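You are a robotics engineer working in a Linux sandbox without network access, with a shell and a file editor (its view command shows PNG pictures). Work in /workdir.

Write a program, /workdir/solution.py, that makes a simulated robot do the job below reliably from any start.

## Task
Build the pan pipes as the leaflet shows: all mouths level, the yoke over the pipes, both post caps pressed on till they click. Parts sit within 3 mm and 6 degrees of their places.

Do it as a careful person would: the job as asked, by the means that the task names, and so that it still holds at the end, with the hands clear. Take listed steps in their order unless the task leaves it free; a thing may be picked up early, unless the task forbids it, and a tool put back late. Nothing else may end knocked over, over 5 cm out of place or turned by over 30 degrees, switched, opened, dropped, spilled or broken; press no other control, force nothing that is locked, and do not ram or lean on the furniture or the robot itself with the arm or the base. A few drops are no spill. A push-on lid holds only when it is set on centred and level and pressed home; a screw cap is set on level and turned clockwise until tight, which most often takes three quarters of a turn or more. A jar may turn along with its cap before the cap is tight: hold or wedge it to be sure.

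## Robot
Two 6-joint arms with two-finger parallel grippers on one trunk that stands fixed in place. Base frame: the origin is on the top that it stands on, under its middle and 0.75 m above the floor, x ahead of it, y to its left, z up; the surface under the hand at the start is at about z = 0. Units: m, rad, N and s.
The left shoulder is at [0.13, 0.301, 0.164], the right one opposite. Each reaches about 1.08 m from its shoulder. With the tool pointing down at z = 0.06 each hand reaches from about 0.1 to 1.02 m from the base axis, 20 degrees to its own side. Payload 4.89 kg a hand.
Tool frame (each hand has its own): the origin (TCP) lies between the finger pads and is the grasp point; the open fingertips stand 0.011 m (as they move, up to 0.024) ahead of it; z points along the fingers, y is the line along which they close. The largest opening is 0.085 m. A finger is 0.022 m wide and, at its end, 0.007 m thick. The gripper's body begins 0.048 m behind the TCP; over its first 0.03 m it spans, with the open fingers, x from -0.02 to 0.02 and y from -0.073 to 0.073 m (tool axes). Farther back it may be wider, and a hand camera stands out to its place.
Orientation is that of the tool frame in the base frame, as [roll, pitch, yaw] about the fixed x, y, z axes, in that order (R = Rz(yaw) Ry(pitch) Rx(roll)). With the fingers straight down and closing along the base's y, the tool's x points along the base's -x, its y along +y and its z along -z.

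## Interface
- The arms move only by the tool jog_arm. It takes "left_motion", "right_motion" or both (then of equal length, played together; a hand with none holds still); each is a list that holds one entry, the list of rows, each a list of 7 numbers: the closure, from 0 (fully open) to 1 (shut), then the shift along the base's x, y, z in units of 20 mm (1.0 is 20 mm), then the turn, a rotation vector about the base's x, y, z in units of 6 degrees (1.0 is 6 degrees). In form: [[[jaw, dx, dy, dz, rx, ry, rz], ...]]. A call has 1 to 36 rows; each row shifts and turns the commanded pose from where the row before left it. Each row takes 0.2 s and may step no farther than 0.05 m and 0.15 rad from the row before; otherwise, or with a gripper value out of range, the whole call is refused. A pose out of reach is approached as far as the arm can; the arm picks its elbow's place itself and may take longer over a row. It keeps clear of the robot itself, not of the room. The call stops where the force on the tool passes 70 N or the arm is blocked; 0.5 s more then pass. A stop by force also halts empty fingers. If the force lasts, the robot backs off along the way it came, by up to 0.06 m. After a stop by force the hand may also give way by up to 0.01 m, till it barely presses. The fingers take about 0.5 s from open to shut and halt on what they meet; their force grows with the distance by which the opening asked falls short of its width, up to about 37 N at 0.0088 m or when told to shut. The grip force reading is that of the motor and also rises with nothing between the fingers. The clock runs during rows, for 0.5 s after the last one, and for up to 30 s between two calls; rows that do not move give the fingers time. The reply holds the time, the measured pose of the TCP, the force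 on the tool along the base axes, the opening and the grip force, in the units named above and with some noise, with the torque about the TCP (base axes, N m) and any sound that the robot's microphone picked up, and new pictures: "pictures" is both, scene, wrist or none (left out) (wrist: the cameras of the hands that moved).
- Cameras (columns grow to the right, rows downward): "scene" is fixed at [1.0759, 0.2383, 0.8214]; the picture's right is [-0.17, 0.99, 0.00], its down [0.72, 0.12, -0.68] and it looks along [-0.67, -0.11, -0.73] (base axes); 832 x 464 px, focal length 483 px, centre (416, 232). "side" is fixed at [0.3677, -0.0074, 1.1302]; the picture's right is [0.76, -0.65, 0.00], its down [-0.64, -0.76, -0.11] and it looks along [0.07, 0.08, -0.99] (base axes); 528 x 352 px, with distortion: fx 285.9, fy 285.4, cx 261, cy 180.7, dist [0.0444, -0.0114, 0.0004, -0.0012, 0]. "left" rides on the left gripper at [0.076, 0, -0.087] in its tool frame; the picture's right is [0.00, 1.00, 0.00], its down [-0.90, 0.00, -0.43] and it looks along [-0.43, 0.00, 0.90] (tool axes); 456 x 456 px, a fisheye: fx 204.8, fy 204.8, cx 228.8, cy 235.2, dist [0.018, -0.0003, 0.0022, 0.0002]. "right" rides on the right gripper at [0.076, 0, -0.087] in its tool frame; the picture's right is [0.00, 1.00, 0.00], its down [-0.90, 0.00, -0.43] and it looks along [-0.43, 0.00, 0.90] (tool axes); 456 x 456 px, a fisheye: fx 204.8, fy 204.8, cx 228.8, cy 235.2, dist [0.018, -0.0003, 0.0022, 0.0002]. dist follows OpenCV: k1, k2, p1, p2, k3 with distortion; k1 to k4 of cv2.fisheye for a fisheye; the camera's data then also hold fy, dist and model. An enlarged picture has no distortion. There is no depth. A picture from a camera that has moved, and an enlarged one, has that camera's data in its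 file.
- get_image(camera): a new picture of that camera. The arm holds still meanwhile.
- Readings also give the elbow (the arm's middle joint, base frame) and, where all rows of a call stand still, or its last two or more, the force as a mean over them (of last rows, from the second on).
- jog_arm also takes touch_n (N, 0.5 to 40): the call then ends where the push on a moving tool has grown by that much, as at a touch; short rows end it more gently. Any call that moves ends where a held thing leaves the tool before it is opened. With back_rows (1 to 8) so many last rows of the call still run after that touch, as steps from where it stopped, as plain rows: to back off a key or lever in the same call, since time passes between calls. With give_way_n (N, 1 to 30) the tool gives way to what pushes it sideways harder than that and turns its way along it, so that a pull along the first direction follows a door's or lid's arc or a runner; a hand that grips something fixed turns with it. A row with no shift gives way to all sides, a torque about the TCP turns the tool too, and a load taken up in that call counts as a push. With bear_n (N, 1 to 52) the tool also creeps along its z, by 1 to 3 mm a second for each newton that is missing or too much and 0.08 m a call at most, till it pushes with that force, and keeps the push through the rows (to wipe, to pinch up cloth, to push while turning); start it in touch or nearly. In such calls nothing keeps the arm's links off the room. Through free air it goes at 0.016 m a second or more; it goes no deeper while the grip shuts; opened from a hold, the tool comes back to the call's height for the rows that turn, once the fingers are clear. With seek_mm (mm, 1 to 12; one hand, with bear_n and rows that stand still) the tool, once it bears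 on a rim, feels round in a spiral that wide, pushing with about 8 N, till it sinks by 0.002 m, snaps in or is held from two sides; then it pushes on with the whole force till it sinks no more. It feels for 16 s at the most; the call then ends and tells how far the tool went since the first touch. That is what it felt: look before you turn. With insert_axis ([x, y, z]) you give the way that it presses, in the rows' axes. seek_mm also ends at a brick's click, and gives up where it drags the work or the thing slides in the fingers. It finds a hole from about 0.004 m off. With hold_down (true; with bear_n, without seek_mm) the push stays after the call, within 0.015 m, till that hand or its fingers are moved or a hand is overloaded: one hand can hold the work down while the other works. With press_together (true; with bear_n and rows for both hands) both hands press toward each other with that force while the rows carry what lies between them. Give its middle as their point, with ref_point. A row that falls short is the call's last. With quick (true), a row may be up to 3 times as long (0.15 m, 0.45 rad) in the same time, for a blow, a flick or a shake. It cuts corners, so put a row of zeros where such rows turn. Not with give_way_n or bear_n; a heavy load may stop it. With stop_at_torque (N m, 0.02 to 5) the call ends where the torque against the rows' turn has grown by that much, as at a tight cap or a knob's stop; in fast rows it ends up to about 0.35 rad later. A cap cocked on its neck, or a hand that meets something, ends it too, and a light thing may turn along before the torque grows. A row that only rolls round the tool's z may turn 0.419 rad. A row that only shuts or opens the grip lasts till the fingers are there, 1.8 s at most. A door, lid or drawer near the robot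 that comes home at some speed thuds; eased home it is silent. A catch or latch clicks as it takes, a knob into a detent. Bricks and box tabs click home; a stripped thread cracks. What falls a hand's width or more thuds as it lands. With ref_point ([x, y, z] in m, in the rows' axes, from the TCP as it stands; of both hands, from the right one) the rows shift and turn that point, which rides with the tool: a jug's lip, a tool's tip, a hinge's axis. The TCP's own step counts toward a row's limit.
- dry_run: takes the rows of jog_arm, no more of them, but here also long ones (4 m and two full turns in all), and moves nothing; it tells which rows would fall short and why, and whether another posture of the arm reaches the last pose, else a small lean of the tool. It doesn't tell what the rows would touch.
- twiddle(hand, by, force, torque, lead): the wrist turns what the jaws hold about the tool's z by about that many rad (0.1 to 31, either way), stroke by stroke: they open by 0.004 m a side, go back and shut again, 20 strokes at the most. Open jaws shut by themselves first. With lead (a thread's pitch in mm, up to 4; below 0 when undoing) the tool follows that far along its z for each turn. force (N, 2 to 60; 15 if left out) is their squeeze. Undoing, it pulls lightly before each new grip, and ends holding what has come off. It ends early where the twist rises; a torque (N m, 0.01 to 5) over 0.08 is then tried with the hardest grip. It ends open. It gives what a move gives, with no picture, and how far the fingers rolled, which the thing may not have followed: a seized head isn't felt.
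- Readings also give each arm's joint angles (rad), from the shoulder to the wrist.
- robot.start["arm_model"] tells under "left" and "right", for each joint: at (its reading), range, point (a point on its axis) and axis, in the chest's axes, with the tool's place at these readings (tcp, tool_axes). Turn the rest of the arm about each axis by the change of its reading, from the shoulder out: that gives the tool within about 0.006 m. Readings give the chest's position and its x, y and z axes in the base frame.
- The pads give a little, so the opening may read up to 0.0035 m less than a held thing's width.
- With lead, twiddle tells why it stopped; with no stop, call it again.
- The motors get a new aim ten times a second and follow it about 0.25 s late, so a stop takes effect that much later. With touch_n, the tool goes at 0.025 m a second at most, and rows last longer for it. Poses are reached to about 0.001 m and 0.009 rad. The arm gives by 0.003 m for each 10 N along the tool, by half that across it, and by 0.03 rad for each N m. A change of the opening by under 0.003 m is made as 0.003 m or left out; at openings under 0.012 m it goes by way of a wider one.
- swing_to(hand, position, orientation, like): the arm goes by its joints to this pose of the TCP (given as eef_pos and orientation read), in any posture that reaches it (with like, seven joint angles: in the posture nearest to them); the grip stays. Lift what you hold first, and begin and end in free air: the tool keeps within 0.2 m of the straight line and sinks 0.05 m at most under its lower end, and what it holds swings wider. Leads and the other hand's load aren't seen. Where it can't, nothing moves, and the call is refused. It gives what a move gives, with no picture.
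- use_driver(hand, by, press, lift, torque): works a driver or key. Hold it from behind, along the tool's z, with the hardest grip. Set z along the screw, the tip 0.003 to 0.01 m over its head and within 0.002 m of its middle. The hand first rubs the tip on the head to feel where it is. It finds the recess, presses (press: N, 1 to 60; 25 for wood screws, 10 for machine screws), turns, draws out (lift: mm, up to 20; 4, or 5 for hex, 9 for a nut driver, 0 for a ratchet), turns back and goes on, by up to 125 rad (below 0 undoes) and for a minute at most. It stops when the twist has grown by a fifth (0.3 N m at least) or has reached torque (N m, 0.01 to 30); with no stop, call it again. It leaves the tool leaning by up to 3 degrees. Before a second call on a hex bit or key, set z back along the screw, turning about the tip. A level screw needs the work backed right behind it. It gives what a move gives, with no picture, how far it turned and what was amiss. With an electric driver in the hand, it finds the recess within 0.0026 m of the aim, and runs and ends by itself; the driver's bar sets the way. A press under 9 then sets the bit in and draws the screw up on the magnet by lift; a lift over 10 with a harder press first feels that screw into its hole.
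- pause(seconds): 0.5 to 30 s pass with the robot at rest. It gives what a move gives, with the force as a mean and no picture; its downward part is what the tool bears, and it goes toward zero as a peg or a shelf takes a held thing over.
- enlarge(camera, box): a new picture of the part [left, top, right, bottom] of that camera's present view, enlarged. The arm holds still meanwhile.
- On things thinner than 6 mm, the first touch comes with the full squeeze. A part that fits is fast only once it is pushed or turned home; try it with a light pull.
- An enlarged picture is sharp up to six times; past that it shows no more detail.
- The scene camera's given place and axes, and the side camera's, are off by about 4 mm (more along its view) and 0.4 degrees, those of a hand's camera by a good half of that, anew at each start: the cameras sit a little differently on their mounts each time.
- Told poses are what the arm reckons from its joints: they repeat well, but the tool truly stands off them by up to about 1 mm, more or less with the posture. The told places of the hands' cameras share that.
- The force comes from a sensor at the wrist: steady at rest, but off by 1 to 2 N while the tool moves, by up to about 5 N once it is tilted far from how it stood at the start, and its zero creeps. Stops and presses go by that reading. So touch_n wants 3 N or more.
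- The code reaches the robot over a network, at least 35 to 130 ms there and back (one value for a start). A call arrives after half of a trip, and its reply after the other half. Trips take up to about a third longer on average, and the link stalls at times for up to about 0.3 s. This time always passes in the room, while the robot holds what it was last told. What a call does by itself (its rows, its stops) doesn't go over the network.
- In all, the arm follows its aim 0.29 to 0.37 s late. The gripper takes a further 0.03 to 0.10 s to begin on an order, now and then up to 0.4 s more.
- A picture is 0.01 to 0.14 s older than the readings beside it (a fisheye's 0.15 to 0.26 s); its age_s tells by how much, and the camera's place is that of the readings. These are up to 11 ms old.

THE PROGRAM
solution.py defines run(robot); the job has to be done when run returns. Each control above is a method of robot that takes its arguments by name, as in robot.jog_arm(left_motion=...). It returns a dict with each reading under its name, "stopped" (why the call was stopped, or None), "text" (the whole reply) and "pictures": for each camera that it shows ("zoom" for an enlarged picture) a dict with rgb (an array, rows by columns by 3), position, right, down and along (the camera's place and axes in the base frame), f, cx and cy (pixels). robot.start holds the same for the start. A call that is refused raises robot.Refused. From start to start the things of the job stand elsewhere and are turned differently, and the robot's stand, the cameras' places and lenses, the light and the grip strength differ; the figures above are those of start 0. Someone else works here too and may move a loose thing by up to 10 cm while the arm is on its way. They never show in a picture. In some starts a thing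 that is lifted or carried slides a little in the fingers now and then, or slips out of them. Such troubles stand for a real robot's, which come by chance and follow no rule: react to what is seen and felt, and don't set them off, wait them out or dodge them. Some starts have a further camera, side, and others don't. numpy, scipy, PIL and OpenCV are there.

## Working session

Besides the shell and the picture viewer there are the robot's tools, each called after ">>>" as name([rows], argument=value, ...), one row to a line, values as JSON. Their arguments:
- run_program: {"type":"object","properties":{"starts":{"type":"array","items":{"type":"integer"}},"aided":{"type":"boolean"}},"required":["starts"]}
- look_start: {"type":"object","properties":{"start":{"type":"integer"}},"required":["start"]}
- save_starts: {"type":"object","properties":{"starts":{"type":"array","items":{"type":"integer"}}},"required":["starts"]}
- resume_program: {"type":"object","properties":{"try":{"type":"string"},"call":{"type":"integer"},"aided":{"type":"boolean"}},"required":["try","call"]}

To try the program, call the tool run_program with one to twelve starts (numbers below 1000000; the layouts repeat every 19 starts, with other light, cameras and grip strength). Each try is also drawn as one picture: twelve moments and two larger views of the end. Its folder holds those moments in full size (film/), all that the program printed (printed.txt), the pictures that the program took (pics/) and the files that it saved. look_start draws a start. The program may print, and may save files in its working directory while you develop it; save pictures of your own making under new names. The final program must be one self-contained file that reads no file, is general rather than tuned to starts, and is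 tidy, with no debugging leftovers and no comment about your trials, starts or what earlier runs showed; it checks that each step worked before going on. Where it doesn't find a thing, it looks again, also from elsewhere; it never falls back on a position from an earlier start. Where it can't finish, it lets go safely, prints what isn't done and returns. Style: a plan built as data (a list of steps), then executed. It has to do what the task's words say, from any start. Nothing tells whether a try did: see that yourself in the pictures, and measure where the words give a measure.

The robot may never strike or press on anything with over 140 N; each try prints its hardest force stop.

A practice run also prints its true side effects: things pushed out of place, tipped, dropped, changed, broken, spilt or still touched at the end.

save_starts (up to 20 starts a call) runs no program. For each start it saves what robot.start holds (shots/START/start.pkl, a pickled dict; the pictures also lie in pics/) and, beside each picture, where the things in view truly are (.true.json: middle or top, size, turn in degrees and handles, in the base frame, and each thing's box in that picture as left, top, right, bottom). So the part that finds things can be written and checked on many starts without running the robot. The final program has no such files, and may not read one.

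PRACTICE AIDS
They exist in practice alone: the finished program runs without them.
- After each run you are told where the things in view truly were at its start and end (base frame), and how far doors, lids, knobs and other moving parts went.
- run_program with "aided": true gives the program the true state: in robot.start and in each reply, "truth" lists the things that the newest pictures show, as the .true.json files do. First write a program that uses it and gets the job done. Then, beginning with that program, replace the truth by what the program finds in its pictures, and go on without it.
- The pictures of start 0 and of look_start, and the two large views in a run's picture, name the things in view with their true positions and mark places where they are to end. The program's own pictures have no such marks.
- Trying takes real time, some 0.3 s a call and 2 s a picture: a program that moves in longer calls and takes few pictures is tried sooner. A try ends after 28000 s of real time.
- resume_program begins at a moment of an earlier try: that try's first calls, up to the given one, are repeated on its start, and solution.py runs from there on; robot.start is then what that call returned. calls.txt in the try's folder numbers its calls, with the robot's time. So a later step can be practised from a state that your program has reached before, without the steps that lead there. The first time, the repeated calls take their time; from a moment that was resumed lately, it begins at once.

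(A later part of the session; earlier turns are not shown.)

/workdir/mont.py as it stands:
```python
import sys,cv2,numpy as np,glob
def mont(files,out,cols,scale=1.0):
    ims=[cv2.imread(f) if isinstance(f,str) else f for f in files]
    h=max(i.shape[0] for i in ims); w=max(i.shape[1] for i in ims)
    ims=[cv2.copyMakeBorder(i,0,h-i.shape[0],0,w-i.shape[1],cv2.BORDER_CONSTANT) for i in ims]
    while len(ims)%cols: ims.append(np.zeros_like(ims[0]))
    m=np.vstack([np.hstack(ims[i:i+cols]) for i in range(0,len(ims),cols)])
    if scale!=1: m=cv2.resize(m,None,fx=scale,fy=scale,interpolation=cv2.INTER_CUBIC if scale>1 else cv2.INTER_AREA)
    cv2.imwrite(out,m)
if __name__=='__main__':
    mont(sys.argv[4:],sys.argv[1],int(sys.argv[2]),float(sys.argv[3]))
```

```bash
cd /workdir && sed -n 1,330p src/f_job.py
```

```text
# ---------------------------------------------------------------- the job

SAFE_HEIGHT = 0.26
TWIST = 0.06 * np.array([1, 2, 1, 0, -1, -2, -1, 0])
ENDS = (-1, 1)
SLIDE = 0.032
CLUTTER_HEIGHT, CLUTTER_GAP = 0.12, 0.03

Grasp = collections.namedtuple("Grasp", "cost heading tilt gape tool")


class Job:
    """What is known of the room, and the steps that build the pan pipes."""

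    def __init__(self, robot):
        self.robot, readings = robot, dict(robot.start)
        self.arms = [Arm(robot, side, readings) for side in ("left", "right")]
        self.arm, self.board, self.frame, self.held, self.grip = self.arms[0], None, None, None, None
        self.pipes, self.yoke, self.caps = [Pipe(i) for i in range(len(NOTES))], Yoke(), {end: Cap(end) for end in ENDS}
        self.parts = [*self.pipes, self.yoke, *self.caps.values()]
        self.stands, self.glints, self.surveys, self.disturbed = np.zeros((0, 3)), [], 0, False

    def home(self, part):
        return self.frame * part.place

    def outward(self, end):
        """The heading from the frame's middle toward that end."""
        return (self.frame.yaw + (end < 0) * np.pi) % (2 * np.pi)

    def obstacles(self, but=None):
        poses = {part: self.home(part) if part.fitted else part.pose for part in self.parts if part is not but}
        return np.vstack([self.stands, self.frame(frame_body())]
                         + [pose(part.body) for part, pose in poses.items() if pose is not None])

    def landmarks(self):
        """Points on all known things but the frame's plate, on which a lost part may lie."""
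        points = self.obstacles()
        return points[(abs(self.frame.inverse()(points)) > (*FRAME_HALF + 0.001, FRAME_PLATE + 0.001)).any(1)]

    def cruise(self):
        """The height at which the hand, and what it holds, passes over everything."""
        hang = 0 if self.held is None else np.linalg.norm(self.grip(self.held.foot))
        return max(SAFE_HEIGHT, MOUTH_LEVEL + 0.015 + hang)

    def overhang(self, tool, gape):
        """How far the hand reaches into the space round the board, where other things may stand."""
        points = tool(hand_points(gape))
        beyond = (abs(self.board.inverse()(points)[:, :2]) - BOARD_HALF).max(1)
        return np.minimum(beyond - CLUTTER_GAP, CLUTTER_HEIGHT - points[:, 2]).max(initial=0)

    # -- getting to know the room

    def locate_board(self):
        views = [View(picture, Lens()) for picture in self.robot.start["pictures"].values()]
        self.board = find_board(views)
        for arm in self.arms:
            if self.board is None:
                arm.travel(Pose((0.42, 0.7 * arm.base[1], 0.37), tool_axes(np.pi)), 0.37)
                views.append(arm.look())
                self.board = find_board(views[-2:])
        if self.board is None:
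            raise Trouble("the board with the kit is not to be seen")
        self.arm, idle = sorted(self.arms, key=lambda arm: np.linalg.norm(arm.base - self.board.p))
        idle.travel(Pose(idle.base + (0.2, 0.5 * np.sign(idle.base[1]), 0.33), tool_axes(np.pi)), 0.33)

    def survey(self, lanes=(0, 0.075)):
        """Pictures of the whole board from a zigzag of stations on two lanes, which are other ones each time."""
        arm, shift, height = self.arm, 0.05 * np.sin(2 * self.surveys), max(0.28, self.cruise())
        stations = [self.board((x + shift, 0, 0)) + (lanes[(k + self.surveys) % 2], 0, 0)
                    for k, x in enumerate(np.linspace(-0.36, 0.36, 7))]
        if np.linalg.norm(stations[0] - arm.pose.p) > np.linalg.norm(stations[-1] - arm.pose.p):
            stations.reverse()
        self.surveys, views = self.surveys + 1, []
        for station in stations:
            goals = [arm.camera_over(place, height, np.pi) for place in np.linspace(station, self.board.p, 10)]
            arm.travel(next((goal for goal in goals if arm.solve(goal) is not None), goals[-1]), height)
            views.append(arm.look())
        keep(f"survey{self.surveys}", views)  # dev
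        return views

    def place_frame(self, views):
        frame = find_frame(views, self.board, any(part.fitted for part in self.parts), self.frame and self.frame.yaw)
        if frame is None:
            raise Trouble("the frame is not to be seen")
        self.frame = frame

    def locate_kit(self):
        """Finds the frame and the parts that are not fitted yet."""
        views = self.survey()
        if not self.arm.lens.calibrated:
            balance(views, self.board)
            self.place_frame(views)
            mouth = find_pipes(views, self.board, self.frame, LENGTHS)[0]
            if mouth is None:
                raise Trouble("the longest pipe is not to be seen")
            self.calibrate(mouth, floor_at(self.board, mouth) + LENGTHS[0])
            self.board = fit_board(views, self.board)
            print("board", self.board.p * 1000, np.degrees(self.board.yaw))  # dev
        self.place_frame(views)
        self.measure_frame()
        if self.held is None:
            self.place_parts(views)

    def lost(self, kind):
        return [part for part in self.parts if isinstance(part, kind) and not part.fitted and part.pose is None]

    def place_parts(self, views):
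        """Finds the loose parts anew, but for the pipes that still stand where they were."""
        for part in self.parts:
            if part.handled and not part.fitted:
                self.look_again(part)
            elif not isinstance(part, Pipe):
                part.pose = None
        if self.lost(Yoke):
            self.place_yoke(views)
        if self.lost(Pipe):
            self.place_standing_pipes(views)
        if self.lost(Pipe):
            self.place_fallen_pipes(views + self.survey((-0.125, 0.125)))
        self.glints = find_caps(views, self.board, self.frame, self.landmarks())[:5]
        for cap in self.lost(Cap):
            cap.pose = Pose(self.glints.pop(0)) if self.glints else None

    def place_yoke(self, views):
        yoke = self.yoke
        yoke.pose = find_yoke(views, self.board, self.frame)
        if yoke.pose is not None and not yoke.handled:
            sleeper = block((-0.006, -0.022, -YOKE_REST), (0.006, 0.022, -YOKE_THICK))
            self.stands = np.vstack([self.stands] + [yoke.pose(sleeper + (x, 0, 0)) for x in (-0.095, 0.095)])

    def place_standing_pipes(self, views):
        holder = block((-HOLDER_HALF, -HOLDER_HALF, 0), (HOLDER_HALF, HOLDER_HALF, HOLDER_TOP))
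        pipes, others = self.lost(Pipe), [pipe.pose for pipe in self.pipes if pipe.pose is not None]
        for pipe, mouth in zip(pipes, find_pipes(views, self.board, self.frame, [pipe.height for pipe in pipes], others)):
            if mouth is not None:
                pipe.pose = Pose([*mouth[:2], floor_at(self.board, mouth) + pipe.height])
                if pipe.handled:
                    self.examine(pipe)
                else:
                    self.stands = np.vstack([self.stands, Pose.flat(mouth * [1, 1, 0], self.board.yaw)(holder)])

    def place_fallen_pipes(self, views):
        for pipe in self.lost(Pipe):
            pickle.dump(([v.picture for v in views], self.arm.lens.error, self.arm.lens.gain, self.board.p, self.board.R, self.landmarks(), pipe.name), open(f"fall{self.surveys}.pkl", "wb"))  # dev
            pipe.pose = find_fallen_pipe(views, self.board, self.landmarks(), pipe.height)
            if pipe.pose is not None:
                self.examine(pipe)

    def calibrate(self, mouth, height):
        """Learns how the camera sits on the hand, by looking at one pipe's mouth from many sides."""
        arm, lens = self.arm, self.arm.lens
        mouth, sights = np.array([*mouth[:2], height]), []

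        def solve():
            def misses(x):
                lens.error = x[:6]
                spread = [(view.project([*x[6:], height]) - pixel) / view.focal * np.linalg.norm(view.told.p - mouth)
                          for view, pixel in sights]
                return np.r_[np.concatenate(spread) / 0.0003, x[:3] / 0.004, x[3:6] / 0.005]

            fit = least_squares(misses, np.r_[lens.error, mouth[:2]], x_scale=0.001, loss="soft_l1", f_scale=2.0)
            mouth[:2] = fit.x[6:]
            return np.abs(misses(fit.x)[:-6]) * 0.0003

        for heading, rise, ahead, aside in ((180, 0.06, 0.04, 0), (180, 0.16, 0.07, 0.06), (90, 0.16, 0, -0.06),
                                            (90, 0.05, 0.08, 0), (180, 0.05, 0, -0.04), (270, 0.17, 0.08, -0.06),
                                            (270, 0.16, 0, 0.05), (270, 0.05, 0.08, 0.04), (270, 0.05, 0, 0)):
            axes = tool_axes(np.radians(heading))
            goal = Pose(mouth + UP * rise - axes @ (ahead, aside, 0), axes)
            if arm.solve(goal) is None or arm.objection(*arm.arch(goal, height + 0.05)):
                continue
            arm.travel(goal, height + 0.05)
            view = arm.zoom(mouth, 0.03)
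            seen = spot_mouth(view, mouth, 0.02)
            if seen is not None:
                sights.append((view, view.project(seen)))
                misses = solve()
        keep("calib", [v for v, _ in sights])  # dev
        if sights: print("calib", len(sights), lens.error * 1000, misses * 1000, mouth * 1000)  # dev
        if len(sights) < 6 or np.median(misses) > 0.0005:
            lens.error = np.zeros(6)
            raise Trouble("the camera could not be calibrated")
        lens.calibrated = True

    def frame_outlines(self, view, frame, sockets, ends):
        """The edges of these sockets and pins, or of the pipes' mouths where the sockets are filled."""
        return [pin_outline(view, frame, end, self.yoke.fitted) for end in ends if not self.caps[end].fitted] + [
            mouth_outline(view, frame, self.pipes[i].place.p) if self.pipes[i].fitted else socket_outline(view, frame, i)
            for i in sockets]

    def measure_frame(self):
        arm, height, heading, views = self.arm, self.cruise(), self.outward(1), []
        marks = np.array([pipe.place.p if pipe.fitted else rim for pipe, rim in zip(self.pipes, RIMS)])
        for end, aside in ((-1, 0.04), (-1, -0.04), (1, -0.04), (1, 0.04)):
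            arm.travel(arm.camera_over(self.frame((0.07 * end, aside, 0)), height, heading), height)
            points = [(end * POST_X, 0, PIN_TOP), *marks[[4 + end * i for i in (1, 2, 3, 4)]]]
            views.append((end, arm.zoom(self.frame(points), 0.016)))

        def outlines(sockets):
            return lambda frame: [edge for end, view in views for edge in self.frame_outlines(
                view, frame, [i for i in sockets if end * (i - 4) > 0], [end])]

        keep(f"frame{self.surveys}", [v for _, v in views])  # dev
        filled = [i for i, pipe in enumerate(self.pipes) if pipe.fitted]
        frame, _ = fit_pose(self.frame, outlines(filled), [0.01, 0.01, 0, 0, 0, 0.05], (0.007, 0.005, 0.003, 0.002, 0.001))
        frame, share = fit_pose(frame, outlines(range(9)), [0.002, 0.002, 0, 0, 0, 0.01], (0.001, 0.0007), snug=0.0006)
        print("frame", frame.p * 1000, np.degrees(frame.yaw), round(share, 2))  # dev
        if share < 0.5:
            raise Trouble("the frame could not be measured")
        self.frame = frame

    def sight_frame(self, sockets, ends):
        """Corrects the frame's place by how these sockets and pins show from where the hand is."""
        view = self.arm.zoom(self.frame([*RIMS[sockets], *[(end * POST_X, 0, PIN_TOP) for end in ends]]), 0.016)
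        for reaches in ((0.0012, 0.0009, 0.0007), (0.003, 0.002, 0.001, 0.0007)):
            frame, share = fit_pose(self.frame, lambda f: self.frame_outlines(view, f, sockets, ends),
                                    [0.002, 0.002, 0, 0, 0, 0], reaches)
            print("  frame", (frame.p - self.frame.p) * 1000, round(share, 2))  # dev
            if share > 0.35:
                self.frame = frame
                return
        raise Trouble("the frame is not where it was")

    # -- taking and carrying

    def grasps(self, part, approaches, floor):
        """The grasps of the part that stay above the floor and touch nothing else."""
        obstacles = self.obstacles(part)
        if floor == 0:
            rims = [rectangle(BOARD_HALF - inset, BOARD_TOP, 0.003) for inset in np.arange(0, 0.05, 0.003)]
            obstacles = np.vstack([obstacles, self.board(np.vstack([rectangle(BOARD_HALF, 0.004, 0.003), *rims]))])
        if part.askew:
            obstacles = np.vstack([obstacles, part.pose(part.body)])
        obstacles = obstacles[np.linalg.norm((obstacles - part.middle)[:, :2], axis=1) < 0.3]
        for cost, heading, tilt in approaches:
            for rank, tool in enumerate(part.grasps(floor, heading, tilt)):
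                rooms = {gape: clearance(tool, gape, obstacles) for gape in (part.GAPE, part.WIDTH + 0.008)}
                for gape, room in rooms.items():
                    if room > 0.0005:
                        cramp = 0.001 / room + 0.002 / (gape - part.WIDTH) + 20 * self.overhang(tool, gape)
                        yield Grasp(cost + 0.05 * rank + cramp, heading, tilt, gape, tool)
                if rooms[part.GAPE] > 0.007:
                    break

    def attainable(self, tool, obstacles, height):
        """Whether the arm gets to the pose by way of the height, its wrist clear of the obstacles."""
        angles = self.arm.solve(tool)
        return (angles is not None and obstacles.query(self.arm.links(angles))[0].min() > WRIST_RADIUS
                and not self.arm.objection(*self.arm.arch(tool, height)))

    def spot(self, part, reach):
        """Corrects the part's pose by a close look; returns how far it was off."""
        before, part.pose = part.pose, part.spot(self.arm, reach)
        if part.pose is None:
            raise Trouble(f"the {part.name} is not where it was")
        return np.linalg.norm(part.pose.p - before.p)

    def examine(self, part):
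        """Finds how a part that may have fallen lies, if it is there, by looking from the sides where least hides it."""
        arm, obstacles, views = self.arm, cKDTree(self.obstacles(part)), []
        line = part.pose(np.linspace((0, 0, 0), part.foot, 9))
        stations = [arm.camera_over(part.middle + offset, SAFE_HEIGHT, np.pi)
                    for offset in [*ring(0.1, n=8)[[0, 4, 2, 6, 1, 5, 3, 7]], 0]]
        for goal in sorted(stations, key=lambda goal: -in_sight(goal(CAMERA_PLACE), line + UP * 0.004, obstacles).sum()):
            near_board = (abs(self.board.inverse()(goal.p)[:2]) < BOARD_HALF + 0.13).all()
            if len(views) < 4 and near_board and self.attainable(goal, obstacles, SAFE_HEIGHT):
                arm.travel(goal, SAFE_HEIGHT)
                views.append(arm.zoom(line, 0.03))
        keep(f"exam{arm.readings['time']:.0f}", views)  # dev
        pose, share = part.attitude(views, obstacles) if views else (None, 0)
        part.pose = pose if share > 0.4 else None
        if part.pose is not None and not part.askew:
            part.pose = Pose(pose.p)

    def straddle(self, part, wanted, floor):
        """Brings the open fingers round the part, as upright and as near the wanted heading as may be.

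        Returns False, without a move, where the arm can't get there.
        """
        arm, obstacles = self.arm, cKDTree(self.obstacles(part))
        options = sorted(self.grasps(part, part.approaches(), floor),
                         key=lambda grasp: grasp.cost + 0.1 * abs(wrap(grasp.heading - wanted)))
        grasp = next((grasp for grasp in options if self.attainable(grasp.tool, obstacles, SAFE_HEIGHT)), None)
        if grasp is None:
            return False
        print(" grasp", part.name, round(np.degrees(grasp.heading)), round(np.degrees(grasp.tilt)), round(grasp.cost, 2), floor * 1000, grasp.gape * 1000)  # dev
        arm.jaw = 1 - part.GAPE / OPENING
        arm.travel(grasp.tool.shifted(UP * (part.BITE + 0.02)), SAFE_HEIGHT)
        self.spot(part, 0.02)
        approach = min(part.approaches(), key=lambda way: abs(wrap(way[1] - grasp.heading)) + abs(way[2] - grasp.tilt))
        grasp = min(self.grasps(part, [approach], floor), key=lambda grasp: grasp.cost, default=None)
        if grasp is None:
            raise Trouble(f"there is no room to take the {part.name}")
        arm.jaw = 1 - grasp.gape / OPENING
        arm.move(grasp.tool.shifted(UP * (part.BITE + 0.004)))
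        if arm.follow(arm.path([grasp.tool]) + [grasp.tool] * 4, touch_n=8)["stopped"]:
            tips = [arm.pose(block((-0.011, s * grasp.gape / 2, FINGERTIP), (0.011, s * (grasp.gape / 2 + 0.015), FINGERTIP)))
                    for s in ENDS]
            self.stands = np.vstack([self.stands, *tips])
            raise Trouble(f"something lies in the way beside the {part.name}")
        if self.spot(part, 0.005) > 0.003:
            raise Trouble(f"the {part.name} has moved")
        return True

    def straddle_at_edge(self, part, wanted):
        """Straddles a part that leaves no room for a finger beside the board's edge; a cap is first pushed off that edge."""
        arm = self.arm
        inward = arm.base - part.pose.p
        if floor_at(self.board, part.middle) or not self.straddle(part, np.arctan2(inward[1], inward[0]), SKIM):
            raise Trouble(f"the {part.name} is out of reach")
        if not isinstance(part, Cap):
            return
        way = max((arm.aim.R[:, 1] * (sign, sign, 0) for sign in (-1, 1)),
                  key=lambda way: (abs(self.board.inverse()(part.pose.p + 0.01 * way)[:2]) - BOARD_HALF).max())
        arm.move(arm.aim.shifted(way * (SLIDE + (arm.width - part.WIDTH) / 2)), step=0.004, touch_n=8)
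        part.pose = part.pose.shifted(way * SLIDE)
        arm.move(arm.aim.shifted(-way * 0.005), arm.aim.shifted(UP * 0.03 - way * 0.005))
        self.spot(part, 0.02)
        if not self.straddle(part, wanted, 0.0):
            raise Trouble(f"the {part.name} is out of reach")

    def make_out(self, cap):
        """Examines one golden spot after another, till one turns out to be a cap."""
        while cap.pose is not None:
            self.examine(cap)
            if cap.pose is not None or not self.glints:
                return
            cap.pose = Pose(self.glints.pop(0))

    def pick(self, part, wanted):
```

```bash
cd /workdir && sed -n 331,620p src/f_job.py; cat src/g_run.py; cat devlib.py dev/t2.py dev/t7.py
```

```text
        arm = self.arm
        if self.disturbed and isinstance(part, Cap):
            self.make_out(part)
        if part.pose is None:
            raise Trouble(f"the {part.name} is not to be seen")
        if part.askew:
            wanted = part.toward_foot()
        if not self.straddle(part, wanted, floor_at(self.board, part.middle)):
            self.straddle_at_edge(part, wanted)
        arm.set_opening(0)
        part.handled = True
        print(" width", arm.width, arm.read("grip_force"), arm.read("contact_force"))  # dev
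        if not -0.003 < arm.width - part.WIDTH < 0.003 + 0.003 * part.askew:
            raise Trouble(f"the {part.name} is not in the fingers")
        arm.holding, self.held, self.grip = True, part, arm.pose.inverse() * part.pose

    def take(self, part, wanted):
        """Gets the part into the hand from above; one that can't be taken so is first put in the open."""
        for _ in range(5):
            if self.held is None:
                self.pick(part, wanted)
            if np.pi - self.grip.lean < part.MOST_TILT and not part.askew:
                return
            self.set_down()
        raise Trouble(f"the {part.name} could not be stood up")

    def carried(self):
        return self.arm.pose * self.grip

    def measure_held(self):
        """Finds how the part sits in the fingers; it may have sunk or swung there."""
        arm, part, expected = self.arm, self.held, self.carried()
        outlines, best = part.look_in_hand(arm, expected), (0.0, None)
        for sink, swing in itertools.product(part.SINKS, part.SWINGS):
            start = arm.pose * Pose(R=turn([0, swing, 0])) * self.grip
            fitted, share = fit_pose(start.shifted(-UP * sink), outlines, part.DOUBT_IN_HAND, (0.005, 0.003, 0.002, 0.001, 0.0007))
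            best = max(best, (share, fitted), key=lambda result: result[0])
            if share > 0.72:
                break
        share, fitted = best
        fitted = fitted or expected  # dev
        change = expected.inverse() * fitted  # dev
        self.count = getattr(self, "count", 0) + 1  # dev
        pickle.dump(({id(o.view): o.view.picture for o in outlines(fitted)}, fitted.p, fitted.R, arm.lens.error, arm.lens.gain, part.name), open(f"held{self.count}.pkl", "wb"))  # dev
        print(" held", self.count, change.p * 1000, turn_of(change.R) * 1000, (change(part.foot) - part.foot) * 1000, round(share, 2), arm.width, sink, swing)  # dev
        if share < 0.45:
            raise Trouble(f"the {part.name} can't be made out in the fingers")
        self.grip = arm.pose.inverse() * fitted

    def release(self, pose, opening, rise):
        self.held.pose, self.held = pose, None
        self.arm.set_opening(opening)
        self.arm.move(self.arm.aim.shifted(UP * rise))

    def confirm(self, part):
        """Looks whether the part sits in its place; else it counts as loose and lost from sight."""
        part.pose = self.home(part)
        part.fitted = part.spot(self.arm, 0.006) is not None
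        part.pose = None
        return part.fitted

    def release_home(self, opening, rise):
        part = self.held
        self.release(self.home(part), opening, rise)
        if not self.confirm(part):
            raise Trouble(f"the {part.name} does not sit in its place")

    def look_again(self, part):
        """Looks from two sides whether a part that has left the hand is in its place, or stuck above it."""
        arm, home, views = self.arm, self.home(part), []
        top = home(part.body[part.body[:, 2] > -0.001])
        for aside in (-0.05, 0.05):
            arm.travel(arm.camera_over(home((0, aside, 0)), 0.3, self.outward(1)), 0.3)
            views.append(arm.zoom(np.vstack([top, top + UP * 0.02]), 0.012))
        keep(f"again{arm.readings['time']:.0f}", views)  # dev
        part.pose = part.caught(views, home)
        part.fitted = part.pose is not None and np.linalg.norm(part.pose(part.body) - home(part.body), axis=1).max() < 0.003

    def line_up(self, top, heading, yaw=None):
        """Brings the carried part's top to the place, making up for the arm's own small miss."""
        arm = self.arm
        arm.move(tool_for(self.grip, top, heading, yaw))
        for _ in range(2):
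            miss = (top + self.held.foot - self.carried()(self.held.foot)) * [1, 1, 0]
            print(" miss", miss * 1000)  # dev
            if np.linalg.norm(miss) < 0.0006:
                break
            arm.move(arm.aim.shifted(miss))

    def lower(self, height):
        """Lets the carried part down till its top is about at the height, stirring it where it catches."""
        arm = self.arm
        line = arm.aim
        for radius in (0, 0.001, 0.0015, 0.002):
            if radius:
                start = Pose([*line.p[:2], arm.aim.p[2]], line.R)
                reply = arm.follow([start.shifted(d) for d in np.tile(ring(radius, n=6), (2, 1))] + [start],
                                   bear_n=3, insert_axis=[0, 0, -1])
                print(" stir", self.carried().p * 1000, reply["stopped"], arm.read("contact_force"))  # dev
            if self.carried().p[2] > height + 0.0015:
                reply = arm.follow(arm.path([arm.aim.shifted(UP * (height - 0.001 - self.carried().p[2]))], 0.003), touch_n=3)
                print(" lower", self.carried().p * 1000, str(reply["stopped"])[:20], arm.read("contact_force"), arm.read("wrist_torque") * 100)  # dev
            if self.carried().p[2] < height + 0.0045:
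                return True
        return False

    def twist_in(self, height):
        """Bears on the carried pipe and twists it to and fro while it sinks; True if its mouth gets to the height."""
        arm, axes, before = self.arm, self.arm.aim.R, np.inf
        while height + 0.0015 < self.carried().p[2] < before - 0.004:
            before = self.carried().p[2]
            reply = arm.follow([Pose(arm.aim.p, turn(UP * a) @ axes) for a in np.tile(TWIST, 3)], bear_n=4, insert_axis=[0, 0, -1])
            print(" after", self.carried()(self.held.foot) * 1000, round((self.carried().p[2] - height) * 1000, 1), reply["stopped"], arm.read("contact_force"))  # dev
        return self.carried().p[2] < height + 0.006

    def free_place(self, points, standing):
        """The tool pose that stands or lays the carried part on the nearest place where it can be taken well again.

        Returns it with the pose that the part will have, or None.
        """
        arm, part, obstacles = self.arm, self.held, cKDTree(points)
        tilt = max(tilt_of(leaning(0, 0 if standing else np.pi / 2) @ self.grip.R.T), part.LEAST_TILT)
        places = Grid(self.board, BOARD_HALF - 0.03, 0.02).points.reshape(-1, 3)
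        places = places[np.linalg.norm(places - arm.base, axis=1) > 0.29]
        cramp = np.maximum(0.05 - cKDTree(points[:, :2]).query(places[:, :2])[0], 0)
        headings = np.r_[heading_of(arm.pose.R), np.radians(np.arange(30, 350, 30))]
        costs = (np.linalg.norm(places - arm.pose.p, axis=1) + 20 * cramp)[:, None] + 0.1 * abs(headings - headings[0])

        def roomy(tool):
            return (tool(hand_points(part.GAPE))[:, 2].min() > BOARD_TOP - 0.006 * (not standing)
                    and self.overhang(tool, part.GAPE) < 0.008 and clearance(tool, part.GAPE, points) > 0.01)

        for i, k in zip(*np.unravel_index(np.argsort(costs, None), costs.shape)):
            axes = tool_axes(headings[k], tilt)
            body = (Pose(R=axes) * self.grip)(part.body)
            goal = Pose(places[i] - [*body.mean(0)[:2], body[:, 2].min() - BOARD_TOP], axes)
            rest = goal * self.grip
            if (obstacles.query(rest(part.body))[0].min() < 0.015 or not roomy(goal)
                    or not all(floor_at(self.board, end) for end in (rest.p, rest(part.foot)))):
                continue
            part.pose = Pose.flat([*rest(part.foot)[:2], BOARD_TOP + part.height], rest.yaw) if standing else rest
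            again = part.grasps(BOARD_TOP, *((headings[k], 0) if standing else (part.toward_foot(), np.pi / 4)))[0]
            if roomy(again) and all(self.attainable(tool, obstacles, self.cruise()) for tool in (again, goal)):
                return goal, part.pose
        return None

    def set_down(self):
        """Puts the carried part on the board, carrying it as low as may be."""
        arm, part, points = self.arm, self.held, self.obstacles(self.held)
        found = (can_stand(self.grip.R) and self.free_place(points, True)) or (
            isinstance(part, RoundPart) and self.free_place(points, False))
        if not found:
            raise Trouble(f"there is no free place for the {part.name}")
        obstacles, (goal, rest) = cKDTree(points), found

        def roomy(tool):
            angles = arm.solve(tool)
            return (angles is not None and obstacles.query(arm.links(angles))[0].min() > WRIST_RADIUS
                    and clearance(tool, part.WIDTH, points) > 0.008 and self.overhang(tool, part.WIDTH) < 0.015
                    and obstacles.query((tool * self.grip)(part.body))[0].min() > 0.008)

        for height in (*np.arange(goal.p[2] + 0.03, self.cruise(), 0.03), self.cruise()):
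            way = arm.arch(goal, height)
            if all(map(roomy, arm.route(*way[:2], 0.015, 0.1, sweep=True))) and not arm.objection(*way):
                break
        print(" set down", rest.p * 1000, np.degrees([rest.lean, heading_of(goal.R), tilt_of(goal.R)]), height)  # dev
        arm.travel(goal.shifted(UP * 0.02), height)
        arm.follow(arm.path([goal.shifted(-UP * 0.005)], 0.002), touch_n=4)
        print(" down", (arm.pose.p - goal.p) * 1000, arm.read("contact_force"))  # dev
        self.release(rest, part.GAPE, 0.04)
        if part.askew and isinstance(part, Pipe):
            self.examine(part)

    # -- building

    def fit_pipe(self, index):
        arm, pipe, heading = self.arm, self.pipes[index], self.outward(1)
        if pipe.fitted:
            return
        self.take(pipe, heading)
        height = self.cruise()
        arm.travel(tool_for(self.grip, self.home(pipe).p + UP * (pipe.height + 0.015), heading), height)
        self.measure_held()
        for _ in range(3):
            home = self.home(pipe).p
            arm.move(tool_for(self.grip, [*home[:2], self.carried().p[2]], heading),
                     tool_for(self.grip, home + UP * (SOCKET_DEPTH + 0.02), heading), step=0.02, touch_n=8)
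            self.measure_held()
            self.sight_frame(list(range(index + 1, 9))[:3], [1] * (index > 5))
            self.line_up(self.home(pipe).p + UP * (SOCKET_DEPTH + 0.002), heading)
            if self.twist_in(MOUTH_LEVEL):
                return self.release_home(0.03, 0.055)
        raise Trouble(f"the {pipe.name} did not go in")

    def fit_yoke(self):
        arm, yoke = self.arm, self.yoke
        if yoke.fitted:
            return
        self.take(yoke, self.outward(1))
        end = min(ENDS, key=lambda end: abs(self.outward(end) - heading_of(arm.pose.R)))
        heading, over_pipes = self.outward(end), np.array([0, 0, MOUTH_LEVEL + YOKE_THICK + 0.003])
        arm.move(arm.aim.shifted(UP * 0.04))
        self.measure_held()
        beside = np.array([0, 0.035 * np.sign(self.frame.inverse()(arm.pose.p)[1]), 0.012])
        arm.travel(tool_for(self.grip, self.frame(over_pipes + beside), heading, self.frame.yaw), SAFE_HEIGHT)
        self.sight_frame([], [end])
        arm.move(tool_for(self.grip, self.frame(over_pipes + UP * 0.012), heading, self.frame.yaw))
        self.measure_held()
        self.line_up(self.frame(over_pipes), heading, self.frame.yaw)
        if not self.lower(yoke.place.p[2]):
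            raise Trouble("the yoke did not go over the pipes")
        self.release_home(yoke.GAPE, 0.07)

    def fit_cap(self, end):
        arm, cap, heading = self.arm, self.caps[end], self.outward(end)
        if cap.fitted:
            return
        self.take(cap, heading)
        over_pin, clicks = PIN_TOP + CAP_HEIGHT + 0.002, arm.clicks
        for height in (SAFE_HEIGHT, 0, 0):
            arm.travel(tool_for(self.grip, [*self.home(cap).p[:2], over_pin + 0.02], heading), height)
            self.measure_held()
            self.sight_frame([], [end])
            self.line_up([*self.home(cap).p[:2], over_pin], heading)
            if self.lower(cap.place.p[2]):
                arm.follow([arm.aim] * 8, bear_n=8, insert_axis=[0, 0, -1])
                print(" seated", (self.carried().p - self.home(cap).p) * 1000, arm.read("contact_force"))  # dev
                cap.clicked = arm.clicks > clicks
                return self.release_home(cap.GAPE, 0.03)
            # The cap stands on the pin's top, which tells how high it sits in the fingers.
            self.grip = arm.pose.inverse() * self.carried().shifted(UP * (PIN_TOP - self.carried()(cap.foot)[2]))
            arm.move(arm.aim.shifted(UP * 0.01))
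        raise Trouble("the cap did not go onto its post")

    def press_cap(self, end):
        """Presses on the cap with the shut fingertips, ever harder, till it clicks or has sunk by the click's way."""
        arm, cap = self.arm, self.caps[end]
        self.fit_cap(end)
        if cap.clicked:
            return
        above = Pose(self.home(cap).p + UP * (FINGERTIP + 0.03), tool_axes(self.outward(end)))
        arm.jaw, clicks, heights = 1.0, arm.clicks, []
        arm.travel(above, SAFE_HEIGHT)
        arm.move(above.shifted(-UP * 0.022))
        for force in (10, 25, 38, 52, 10):
            arm.follow([arm.aim] * 8, bear_n=force)
            heights.append(arm.pose.p[2])
            print(" press", force, (arm.pose.p - UP * FINGERTIP - self.home(cap).p) * 1000, arm.read("contact_force"))  # dev
            if arm.clicks > clicks:
                break
        cap.clicked = arm.clicks > clicks or heights[0] - heights[-1] > 0.0009
        arm.move(above)
        arm.set_opening(cap.GAPE)
        if not (self.confirm(cap) and cap.clicked):
            raise Trouble("the cap did not click")

    def withdraw(self):
        """Lifts the empty hand well clear of the work."""
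        arm = self.arm
        arm.move(Pose([*arm.aim.p[:2], max(arm.aim.p[2], SAFE_HEIGHT + 0.06)], arm.aim.R))
        arm.set_opening(OPENING)

    # -- when a step fails

    def recover(self):
        """Backs out upward and looks the whole board over again."""
        arm, self.disturbed = self.arm, True
        if not arm.holding:
            self.held = None
            arm.set_opening(max(arm.width, 0.03))
        arm.move(Pose([*arm.aim.p[:2], max(arm.aim.p[2], self.cruise())], arm.aim.R))
        if self.held is None:
            arm.jaw = 0.0
        if self.arm.lens.calibrated:
            self.locate_kit()

    def let_go(self):
        """Puts what is carried on the board, or else on what lies under it, and lifts the hand clear."""
        arm = self.arm
        try:
            if arm.holding:
                self.set_down()
        except Trouble:
            if arm.holding:
                arm.follow(arm.path([Pose([*arm.aim.p[:2], FINGERTIP], arm.aim.R)], 0.005), touch_n=4)
                self.release(self.carried(), self.held.GAPE, 0.04)
        self.withdraw()
# ---------------------------------------------------------------- the plan

ATTEMPTS = 8

PLAN = [
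    ("find the board", Job.locate_board),
    ("find the frame and the parts", Job.locate_kit),
    *[(f"set in the {note} pipe", Job.fit_pipe, index) for index, note in enumerate(NOTES)],
    ("lay the yoke over the pipes", Job.fit_yoke),
    ("put on the first cap", Job.fit_cap, -1),
    ("press the first cap till it clicks", Job.press_cap, -1),
    ("put on the second cap", Job.fit_cap, 1),
    ("press the second cap till it clicks", Job.press_cap, 1),
    ("lift the hand clear", Job.withdraw),
]


def perform(job, name, action, *arguments):
    """Carries out one step, looking round anew after each failure; tells whether it worked."""
    for attempt in range(ATTEMPTS):
        try:
            if attempt:
                job.recover()
            action(job, *arguments)
            return True
        except (Trouble, job.robot.Refused) as trouble:
            print(f"Trying to {name}: {trouble}.")
    return False


def run(robot):
    job = Job(robot)
    for number, step in enumerate(PLAN):
        if not perform(job, *step):
            try:
                job.let_go()
            except (Trouble, robot.Refused) as trouble:
                print(f"Letting go: {trouble}.")
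            print("Not done:", "; ".join(name for name, *_ in PLAN[number:]))
            return
    print("The pan pipes are built.")

import pickle, builtins
def print(*a):
    with open('log.txt','a') as f: builtins.print(*a,file=f)
np.set_printoptions(suppress=True,precision=1,linewidth=200)
def keep(name,views): pickle.dump([v.picture for v in views],open(name+'.pkl','wb'))
ATTEMPTS = 3
RESUME = None
def run(robot):
    import traceback
    job=Job.__new__(Job); first=0
    class P(pickle.Pickler):
        def persistent_id(s,o):
            if o is robot: return 'robot'
            if isinstance(o,type) and o.__name__ in globals() and globals()[o.__name__] is o and o.__module__==Job.__module__: return o.__name__
        def reducer_override(s,o):
            if type(o).__module__==Job.__module__ and not isinstance(o,type): return (object.__new__,(type(o),),o.__dict__)
            return NotImplemented
    class U(pickle.Unpickler):
        def persistent_load(s,k): return robot if k=='robot' else globals()[k]
    if RESUME:
        first=RESUME[1]; job.__dict__.update(U(open(f'/workdir/runs/{RESUME[0]}/state{first}.pkl','rb')).load())
    else: job.__init__(robot)
    try:
        for n,step in list(enumerate(PLAN))[first:]:
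            try:
                P(open(f'state{n}.pkl','wb')).dump(dict(job.__dict__))
            except Exception as e: print('nostate',repr(e))
            print("STEP",n,step[0],job.arms[0].readings['time'])
            if not perform(job,*step):
                print("GAVE UP"); job.let_go(); return
        print("DONE", job.arms[0].readings['time'])
    except Exception:
        print(traceback.format_exc())
ATTEMPTS = 6
CHANCE = dict(pipe=(.5,1), cap=(1,1), yoke=(0,1))
class Dropped(Exception): pass
def run(robot):
    import traceback
    job=Job(robot); rng=np.random.default_rng(int(robot.start['pictures']['left']['rgb'].sum())+SEED)
    pending={p:[int(rng.integers(2,18)) for _ in range(CHANCE[p.name.split()[-1]][1])] for p in job.parts if rng.random()<CHANCE[p.name.split()[-1]][0]}
    plain=Arm.follow; plain_take=Job.take; armed=[False]
    def take(self,part,wanted):
        armed[0]=False; plain_take(self,part,wanted); armed[0]=True
    Job.take=take
    def truth(part):
        seen=[]
        for cam in ('scene','left'):
            tr=robot.get_image(camera=cam).get('truth',[]); seen+=[t for t in (tr if isinstance(tr,list) else tr.get('things',[])) if t['name'] in (part.name,'pipe '+part.name)]
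        for t in seen[:2 if 'cap' in part.name else 1]: print('DROP truth',np.array(t['centre'])*1000,t['tilt'])
    def follow(self,poses,**o):
        part=job.held
        if self.holding and armed[0] and pending.get(part) and not o:
            pending[part][0]-=len(poses)
            if pending[part][0]<0:
                n=min(30,len(poses)+pending[part].pop(0)); poses=(poses+[poses[-1]]*3)[:n+2]; rows=self.rows(poses)
                for r in rows[n:]: r[0]=.4 if part is job.yoke else .7
                self.readings.update(robot.jog_arm(left_motion=[rows])); self.aim=poses[-1]; self.holding=False
                print('DROP',part.name,poses[n].p*1000)
                robot.pause(seconds=2); truth(part)
                raise Dropped()
        return plain(self,poses,**o)
    Arm.follow=follow
    def attempt(name,action,*args):
        k=0
        while k<ATTEMPTS:
            try:
                if k: job.recover()
                action(job,*args); return True
            except Dropped: k=1
            except (Trouble,robot.Refused) as t: print(f"Trying to {name}: {t}."); k+=1
        return False
    try:
        for n,step in enumerate(PLAN):
            print("STEP",n,step[0],job.arms[0].readings['time'])
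            if not attempt(*step):
                print("GAVE UP"); job.let_go(); break
        print("DONE", job.arms[0].readings['time'])
    except Exception:
        print(traceback.format_exc())
SEED=0
```

```bash
cd /workdir && cat dev.py; ls runs/032_start13 | head -80; grep -n -A3 "set down" runs/032_start13/log.txt | cut -c1-170 | head -60
```

```text
import itertools, pickle, glob, json, sys
import cv2, numpy as np
from scipy import ndimage
from scipy.optimize import least_squares, linear_sum_assignment
from scipy.spatial import cKDTree
from scipy.spatial.transform import Rotation
from mont import mont
np.set_printoptions(suppress=True,precision=2,linewidth=160)
def load(f): return pickle.load(open(f,'rb'))
for _f in sorted(glob.glob('/workdir/src/*.py')): exec(compile(open(_f).read(),_f,'exec'))
def draw(view,pose,outs,scale=2,im=None):
    if im is None: im=cv2.resize(view.picture['rgb'][:,:,::-1].copy(),None,fx=scale,fy=scale,interpolation=cv2.INTER_CUBIC)
    for o in outs:
        if o.view is view:
            for u in (view.project(pose(o.points))+0.5)*scale-0.5:
                if abs(u).max()<5000: cv2.circle(im,tuple(int(v) for v in np.round(u)),1 if scale>1 else 0,(0,255,0),-1)
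    return im
Y0={0:.06,2:.26}
for s in (3,4,11,18):Y0[s]=.11
for s in (5,6,8,10,13,14,16):Y0[s]=.16
for s in (1,7,9,12,15,17):Y0[s]=.31
def pic(f):
    d=json.load(open(f.replace('.png','.json'))); d['rgb']=cv2.imread(f)[:,:,::-1].copy(); return d
def keep(*a): pass
def state(d,n):
    class U(pickle.Unpickler):
        def persistent_load(s,k): return None if k=='robot' else globals()[k]
    job=Job.__new__(Job); job.__dict__.update(U(open(f'/workdir/runs/{d}/state{n}.pkl','rb')).load()); return job
again1021.pkl
again1278.pkl
again156.pkl
again414.pkl
again556.pkl
again770.pkl
calib.pkl
calls.txt
exam1040.pkl
exam1176.pkl
exam1213.pkl
exam1294.pkl
exam1310.pkl
exam175.pkl
exam462.pkl
exam503.pkl
exam603.pkl
exam643.pkl
exam815.pkl
exam852.pkl
fall4.pkl
fall6.pkl
fall8.pkl
film
film.png
frame1.pkl
frame10.pkl
frame11.pkl
frame12.pkl
frame13.pkl
frame14.pkl
frame2.pkl
frame3.pkl
frame5.pkl
frame7.pkl
frame9.pkl
held1.pkl
held10.pkl
held11.pkl
held12.pkl
held13.pkl
held14.pkl
held15.pkl
held16.pkl
held17.pkl
held18.pkl
held19.pkl
held2.pkl
held20.pkl
held3.pkl
held4.pkl
held5.pkl
held6.pkl
held7.pkl
held8.pkl
held9.pkl
log.txt
pics
printed.txt
solution.py
survey1.pkl
survey10.pkl
survey11.pkl
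survey12.pkl
survey13.pkl
survey14.pkl
survey2.pkl
survey3.pkl
survey4.pkl
survey5.pkl
survey6.pkl
survey7.pkl
survey8.pkl
survey9.pkl
48: set down [444.5 309.6 182.9] [  0.  201.5  44.4] 0.18223667249682768
49-   STOP 193.9 [453.1 312.5 121.2] [-0.  0.  4.] [ 0.  -1.5  0.3] [ 15.   8. -16.]
50- down [-0.  0. -1.] [ 0.  -1.5  0.3]
51- grasp do pipe 270 0 0.12 9.0 38.0
--
121: set down [258.   47.2  17. ] [ 90.  257.9  -0.2] 0.12604593525194052
122-   STOP 483.6 [244.1 -17.5  35.8] [-0.3  0.   4.8] [-0.3 -0.2  0.6] [-1. -2.  1.]
123- down [-0.3  0.  -0.2] [-0.3 -0.2  0.6]
124-  attitude [246.7 -11.6  17.1] 89.95053152260373 0.74 [0.496, 0.003]
--
143: set down [247.4  24.3  17. ] [ 90.  248.6   0.2] 0.06595471438626474
144-   STOP 623.7 [224.  -37.6  35.7] [ 0.1 -0.5  4.7] [0.5 0.5 0.4] [-3.  4.  2.]
145- down [ 0.1 -0.5 -0.3] [0.5 0.5 0.4]
146-  attitude [226.1 -31.6  16.8] 89.89041938116027 0.73 [0.476, 0.004]
--
151: set down [225.4 -11.2 128.4] [  0.  248.7 -44.9] 0.11416212441902586
152-   STOP 663.7 [219.1 -29.   84.2] [0.4 0.  5. ] [-0.2  1.6  1.5] [-12.  -3.  -2.]
153- down [0.4 0.  0. ] [-0.2  1.6  1.5]
154- grasp sol pipe 270 0 0.12 9.0 38.0
--
187: set down [ 219.2 -157.9   17. ] [ 90.  210.    0.7] 0.06572723140439068
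188-   STOP 833.6 [ 288.2 -116.4   36.2] [-0.3  0.8  5.5] [ 0.4 -0.1  0.6] [0. 5. 2.]
189- down [-0.3  0.8  0.5] [ 0.4 -0.1  0.6]
190-  attitude [ 264.9 -129.9   16.7] 90.63873127142591 0.81 [0.504, 0.013]
--
195: set down [ 225.8 -131.3  116.4] [  0.   30.1 -52.8] 0.10506650239738669
196-   STOP 874.2 [ 243.  -121.9   75.6] [ 0.2 -0.4  5.5] [ 0.8 -1.7  0.1] [ 14.  12. -21.]
197- down [ 0.2 -0.4  0.5] [ 0.8 -1.7  0.1]
198- grasp la pipe 270 0 0.12 9.0 38.0
--
243: set down [465.4 -10.6 100.9] [  0.  269.9  -6.9] 0.13747387701550084
244-   STOP 1059.7 [464.9 -12.5  76.8] [-0.3  0.3  4.3] [0.1 0.  0.6] [7. 3. 3.]
245- down [-0.3  0.3 -0.7] [0.1 0.  0.6]
246- grasp high do pipe 270 0 0.12 9.0 38.0
--
286: set down [384.  509.2  24. ] [  0.  165.3  29.9] 0.06659055653788645
287-   STOP 1194.7 [390.5 508.5  37.2] [0.4 0.2 5.6] [-0.4 -0.6 -0.1] [12.  6. -4.]
288- down [0.4 0.2 0.6] [-0.4 -0.6 -0.1]
289-  attitude [384.8 509.8  16.8] 0.0 [76. 33. 39. 30. 29. 35. 40. 44. 40. 31. 33. 33. 29. 33. 37. 27. 32. 30. 41. 39. 35. 35. 32. 32. 38.]
--
307: set down [265.4  11.8  24. ] [  0.   89.5 -15. ] 0.21758992295418833
308-   STOP 1330.2 [266.6  23.9 170.2] [  0.6   0.5 112.6] [ 1.1 -1.  -0.5] [12.  8. -4.]
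309-   SLIP 1330.2 [266.6  23.9 170.2] stopped in row 16 (left hand): the held thing left the tool; the commanded pose is now the measured one
310-Trying to put on the first cap: the part slipped out of the fingers.
```

```bash
cd /workdir && grep -n -A4 "set down" runs/032_start6/log.txt | cut -c1-170 | head -60; ls runs/03*/exam*.pkl | wc -l
```

```text
96: set down [465.6 150.  128.4] [  0.   90.  -54.6] 0.14695451679475235
97-   STOP 368.2 [465.8 172.2  58.3] [0.2 0.4 6.3] [-0.6  2.  -0.8] [-36.  -9.   8.]
98- down [0.2 0.4 1.3] [-0.6  2.  -0.8]
99- grasp sol pipe 270 0 0.12 9.0 38.0
100-  spot [-2.9 -3.2  0. ] 0.0 0.55 1.0
--
153: set down [228.7  14.9  17. ] [90.  87.1 30.7] 0.21807485119364028
154-   STOP 610.7 [225.2 -31.   38.5] [-0.7 -0.4  5.4] [ 0.2 -1.6  1.9] [14.  7.  4.]
155- down [-0.7 -0.4  0.4] [ 0.2 -1.6  1.9]
156-  attitude [225.2 -30.7  17.1] 90.14380565897669 0.97 [0.371, 0.004]
157- grasp high do pipe 268 45 0.34 9.0 38.0
--
176: set down [186.6 -71.1 100.9] [  0.  270.  -45.6] 0.09924284582034174
177-   STOP 759.9 [186.7 -91.   69.3] [ 0.1 -0.4  5.1] [-0.2 -1.8  3.1] [-10.   3.   0.]
178- down [ 0.1 -0.4  0.1] [-0.2 -1.8  3.1]
179- grasp high do pipe 270 0 0.12 9.0 38.0
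180-  spot [ 0.2  0.2 -0. ] -0.7 0.58 1.0
--
218: set down [245.5 189.1  24. ] [  0.  105.2  22.2] 0.0672019672107858
219-   STOP 893.3 [248.5 184.2  37.1] [ 0.9 -0.7  4.9] [0.  0.2 1.7] [-8.  0.  2.]
220- down [ 0.9 -0.7 -0.1] [0.  0.2 1.7]
221-  attitude [247.3 188.6  16.7] 0.0 [75. 44. 42. 32. 33. 34. 33. 34. 35. 31. 33. 30. 32. 43. 39. 32. 34. 33. 32. 39. 38. 32. 36. 33. 42.]
222- grasp post cap 90 0 0.16 9.0 32.0
--
238: set down [208.8 170.8  24. ] [  0.   29.7 -15. ] 0.06712361758612628
239-   STOP 1019.1 [215.1 175.3  37. ] [-0.2  0.5  4.9] [0.  1.3 0.8] [-23.  -4.   5.]
240- down [-0.2  0.5 -0.1] [0.  1.3 0.8]
241-  attitude [210.6 172.3  16.6] 0.0 [77. 41. 42. 29. 29. 35. 38. 38. 35. 33. 33. 29. 40. 42. 37. 31. 32. 27. 39. 41. 37. 32. 31. 31. 43.]
242- grasp post cap 90 0 0.16 9.0 32.0
--
266: set down [205.6 168.9  24. ] [  0.  165.   15.1] 0.0664089315615495
267-   STOP 1116.7 [207.8 168.3  36.9] [0.6 0.1 5.5] [0.3 1.  1.1] [-20.  -4.   3.]
268- down [0.6 0.1 0.5] [0.3 1.  1.1]
269-  attitude [206.2 168.8  16.5] 0.0 [81. 47. 42. 31. 32. 32. 35. 42. 33. 33. 31. 29. 39. 42. 39. 23. 32. 29. 37. 39. 34. 32. 31. 34. 44.]
270- grasp post cap 270 0 0.16 9.0 32.0
--
286: set down [246.3   9.1  24. ] [ 0. 60. 45.] 0.06385085365358925
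287-   STOP 1243.1 [239.3  -1.1  34.1] [-0.4  0.6  5.2] [ 0.3 -2.4  2.3] [ 9. 10. 15.]
288- down [-0.4  0.6  0.2] [ 0.3 -2.4  2.3]
289-  attitude [246.1  10.3  16.9] 0.0 [80. 44. 40. 31. 31. 31. 40. 40. 37. 31. 34. 35. 34. 40. 39. 28. 33. 32. 39. 41. 33. 27. 28. 32. 37.]
290- grasp post cap 270 0 0.16 9.0 32.0
73
```

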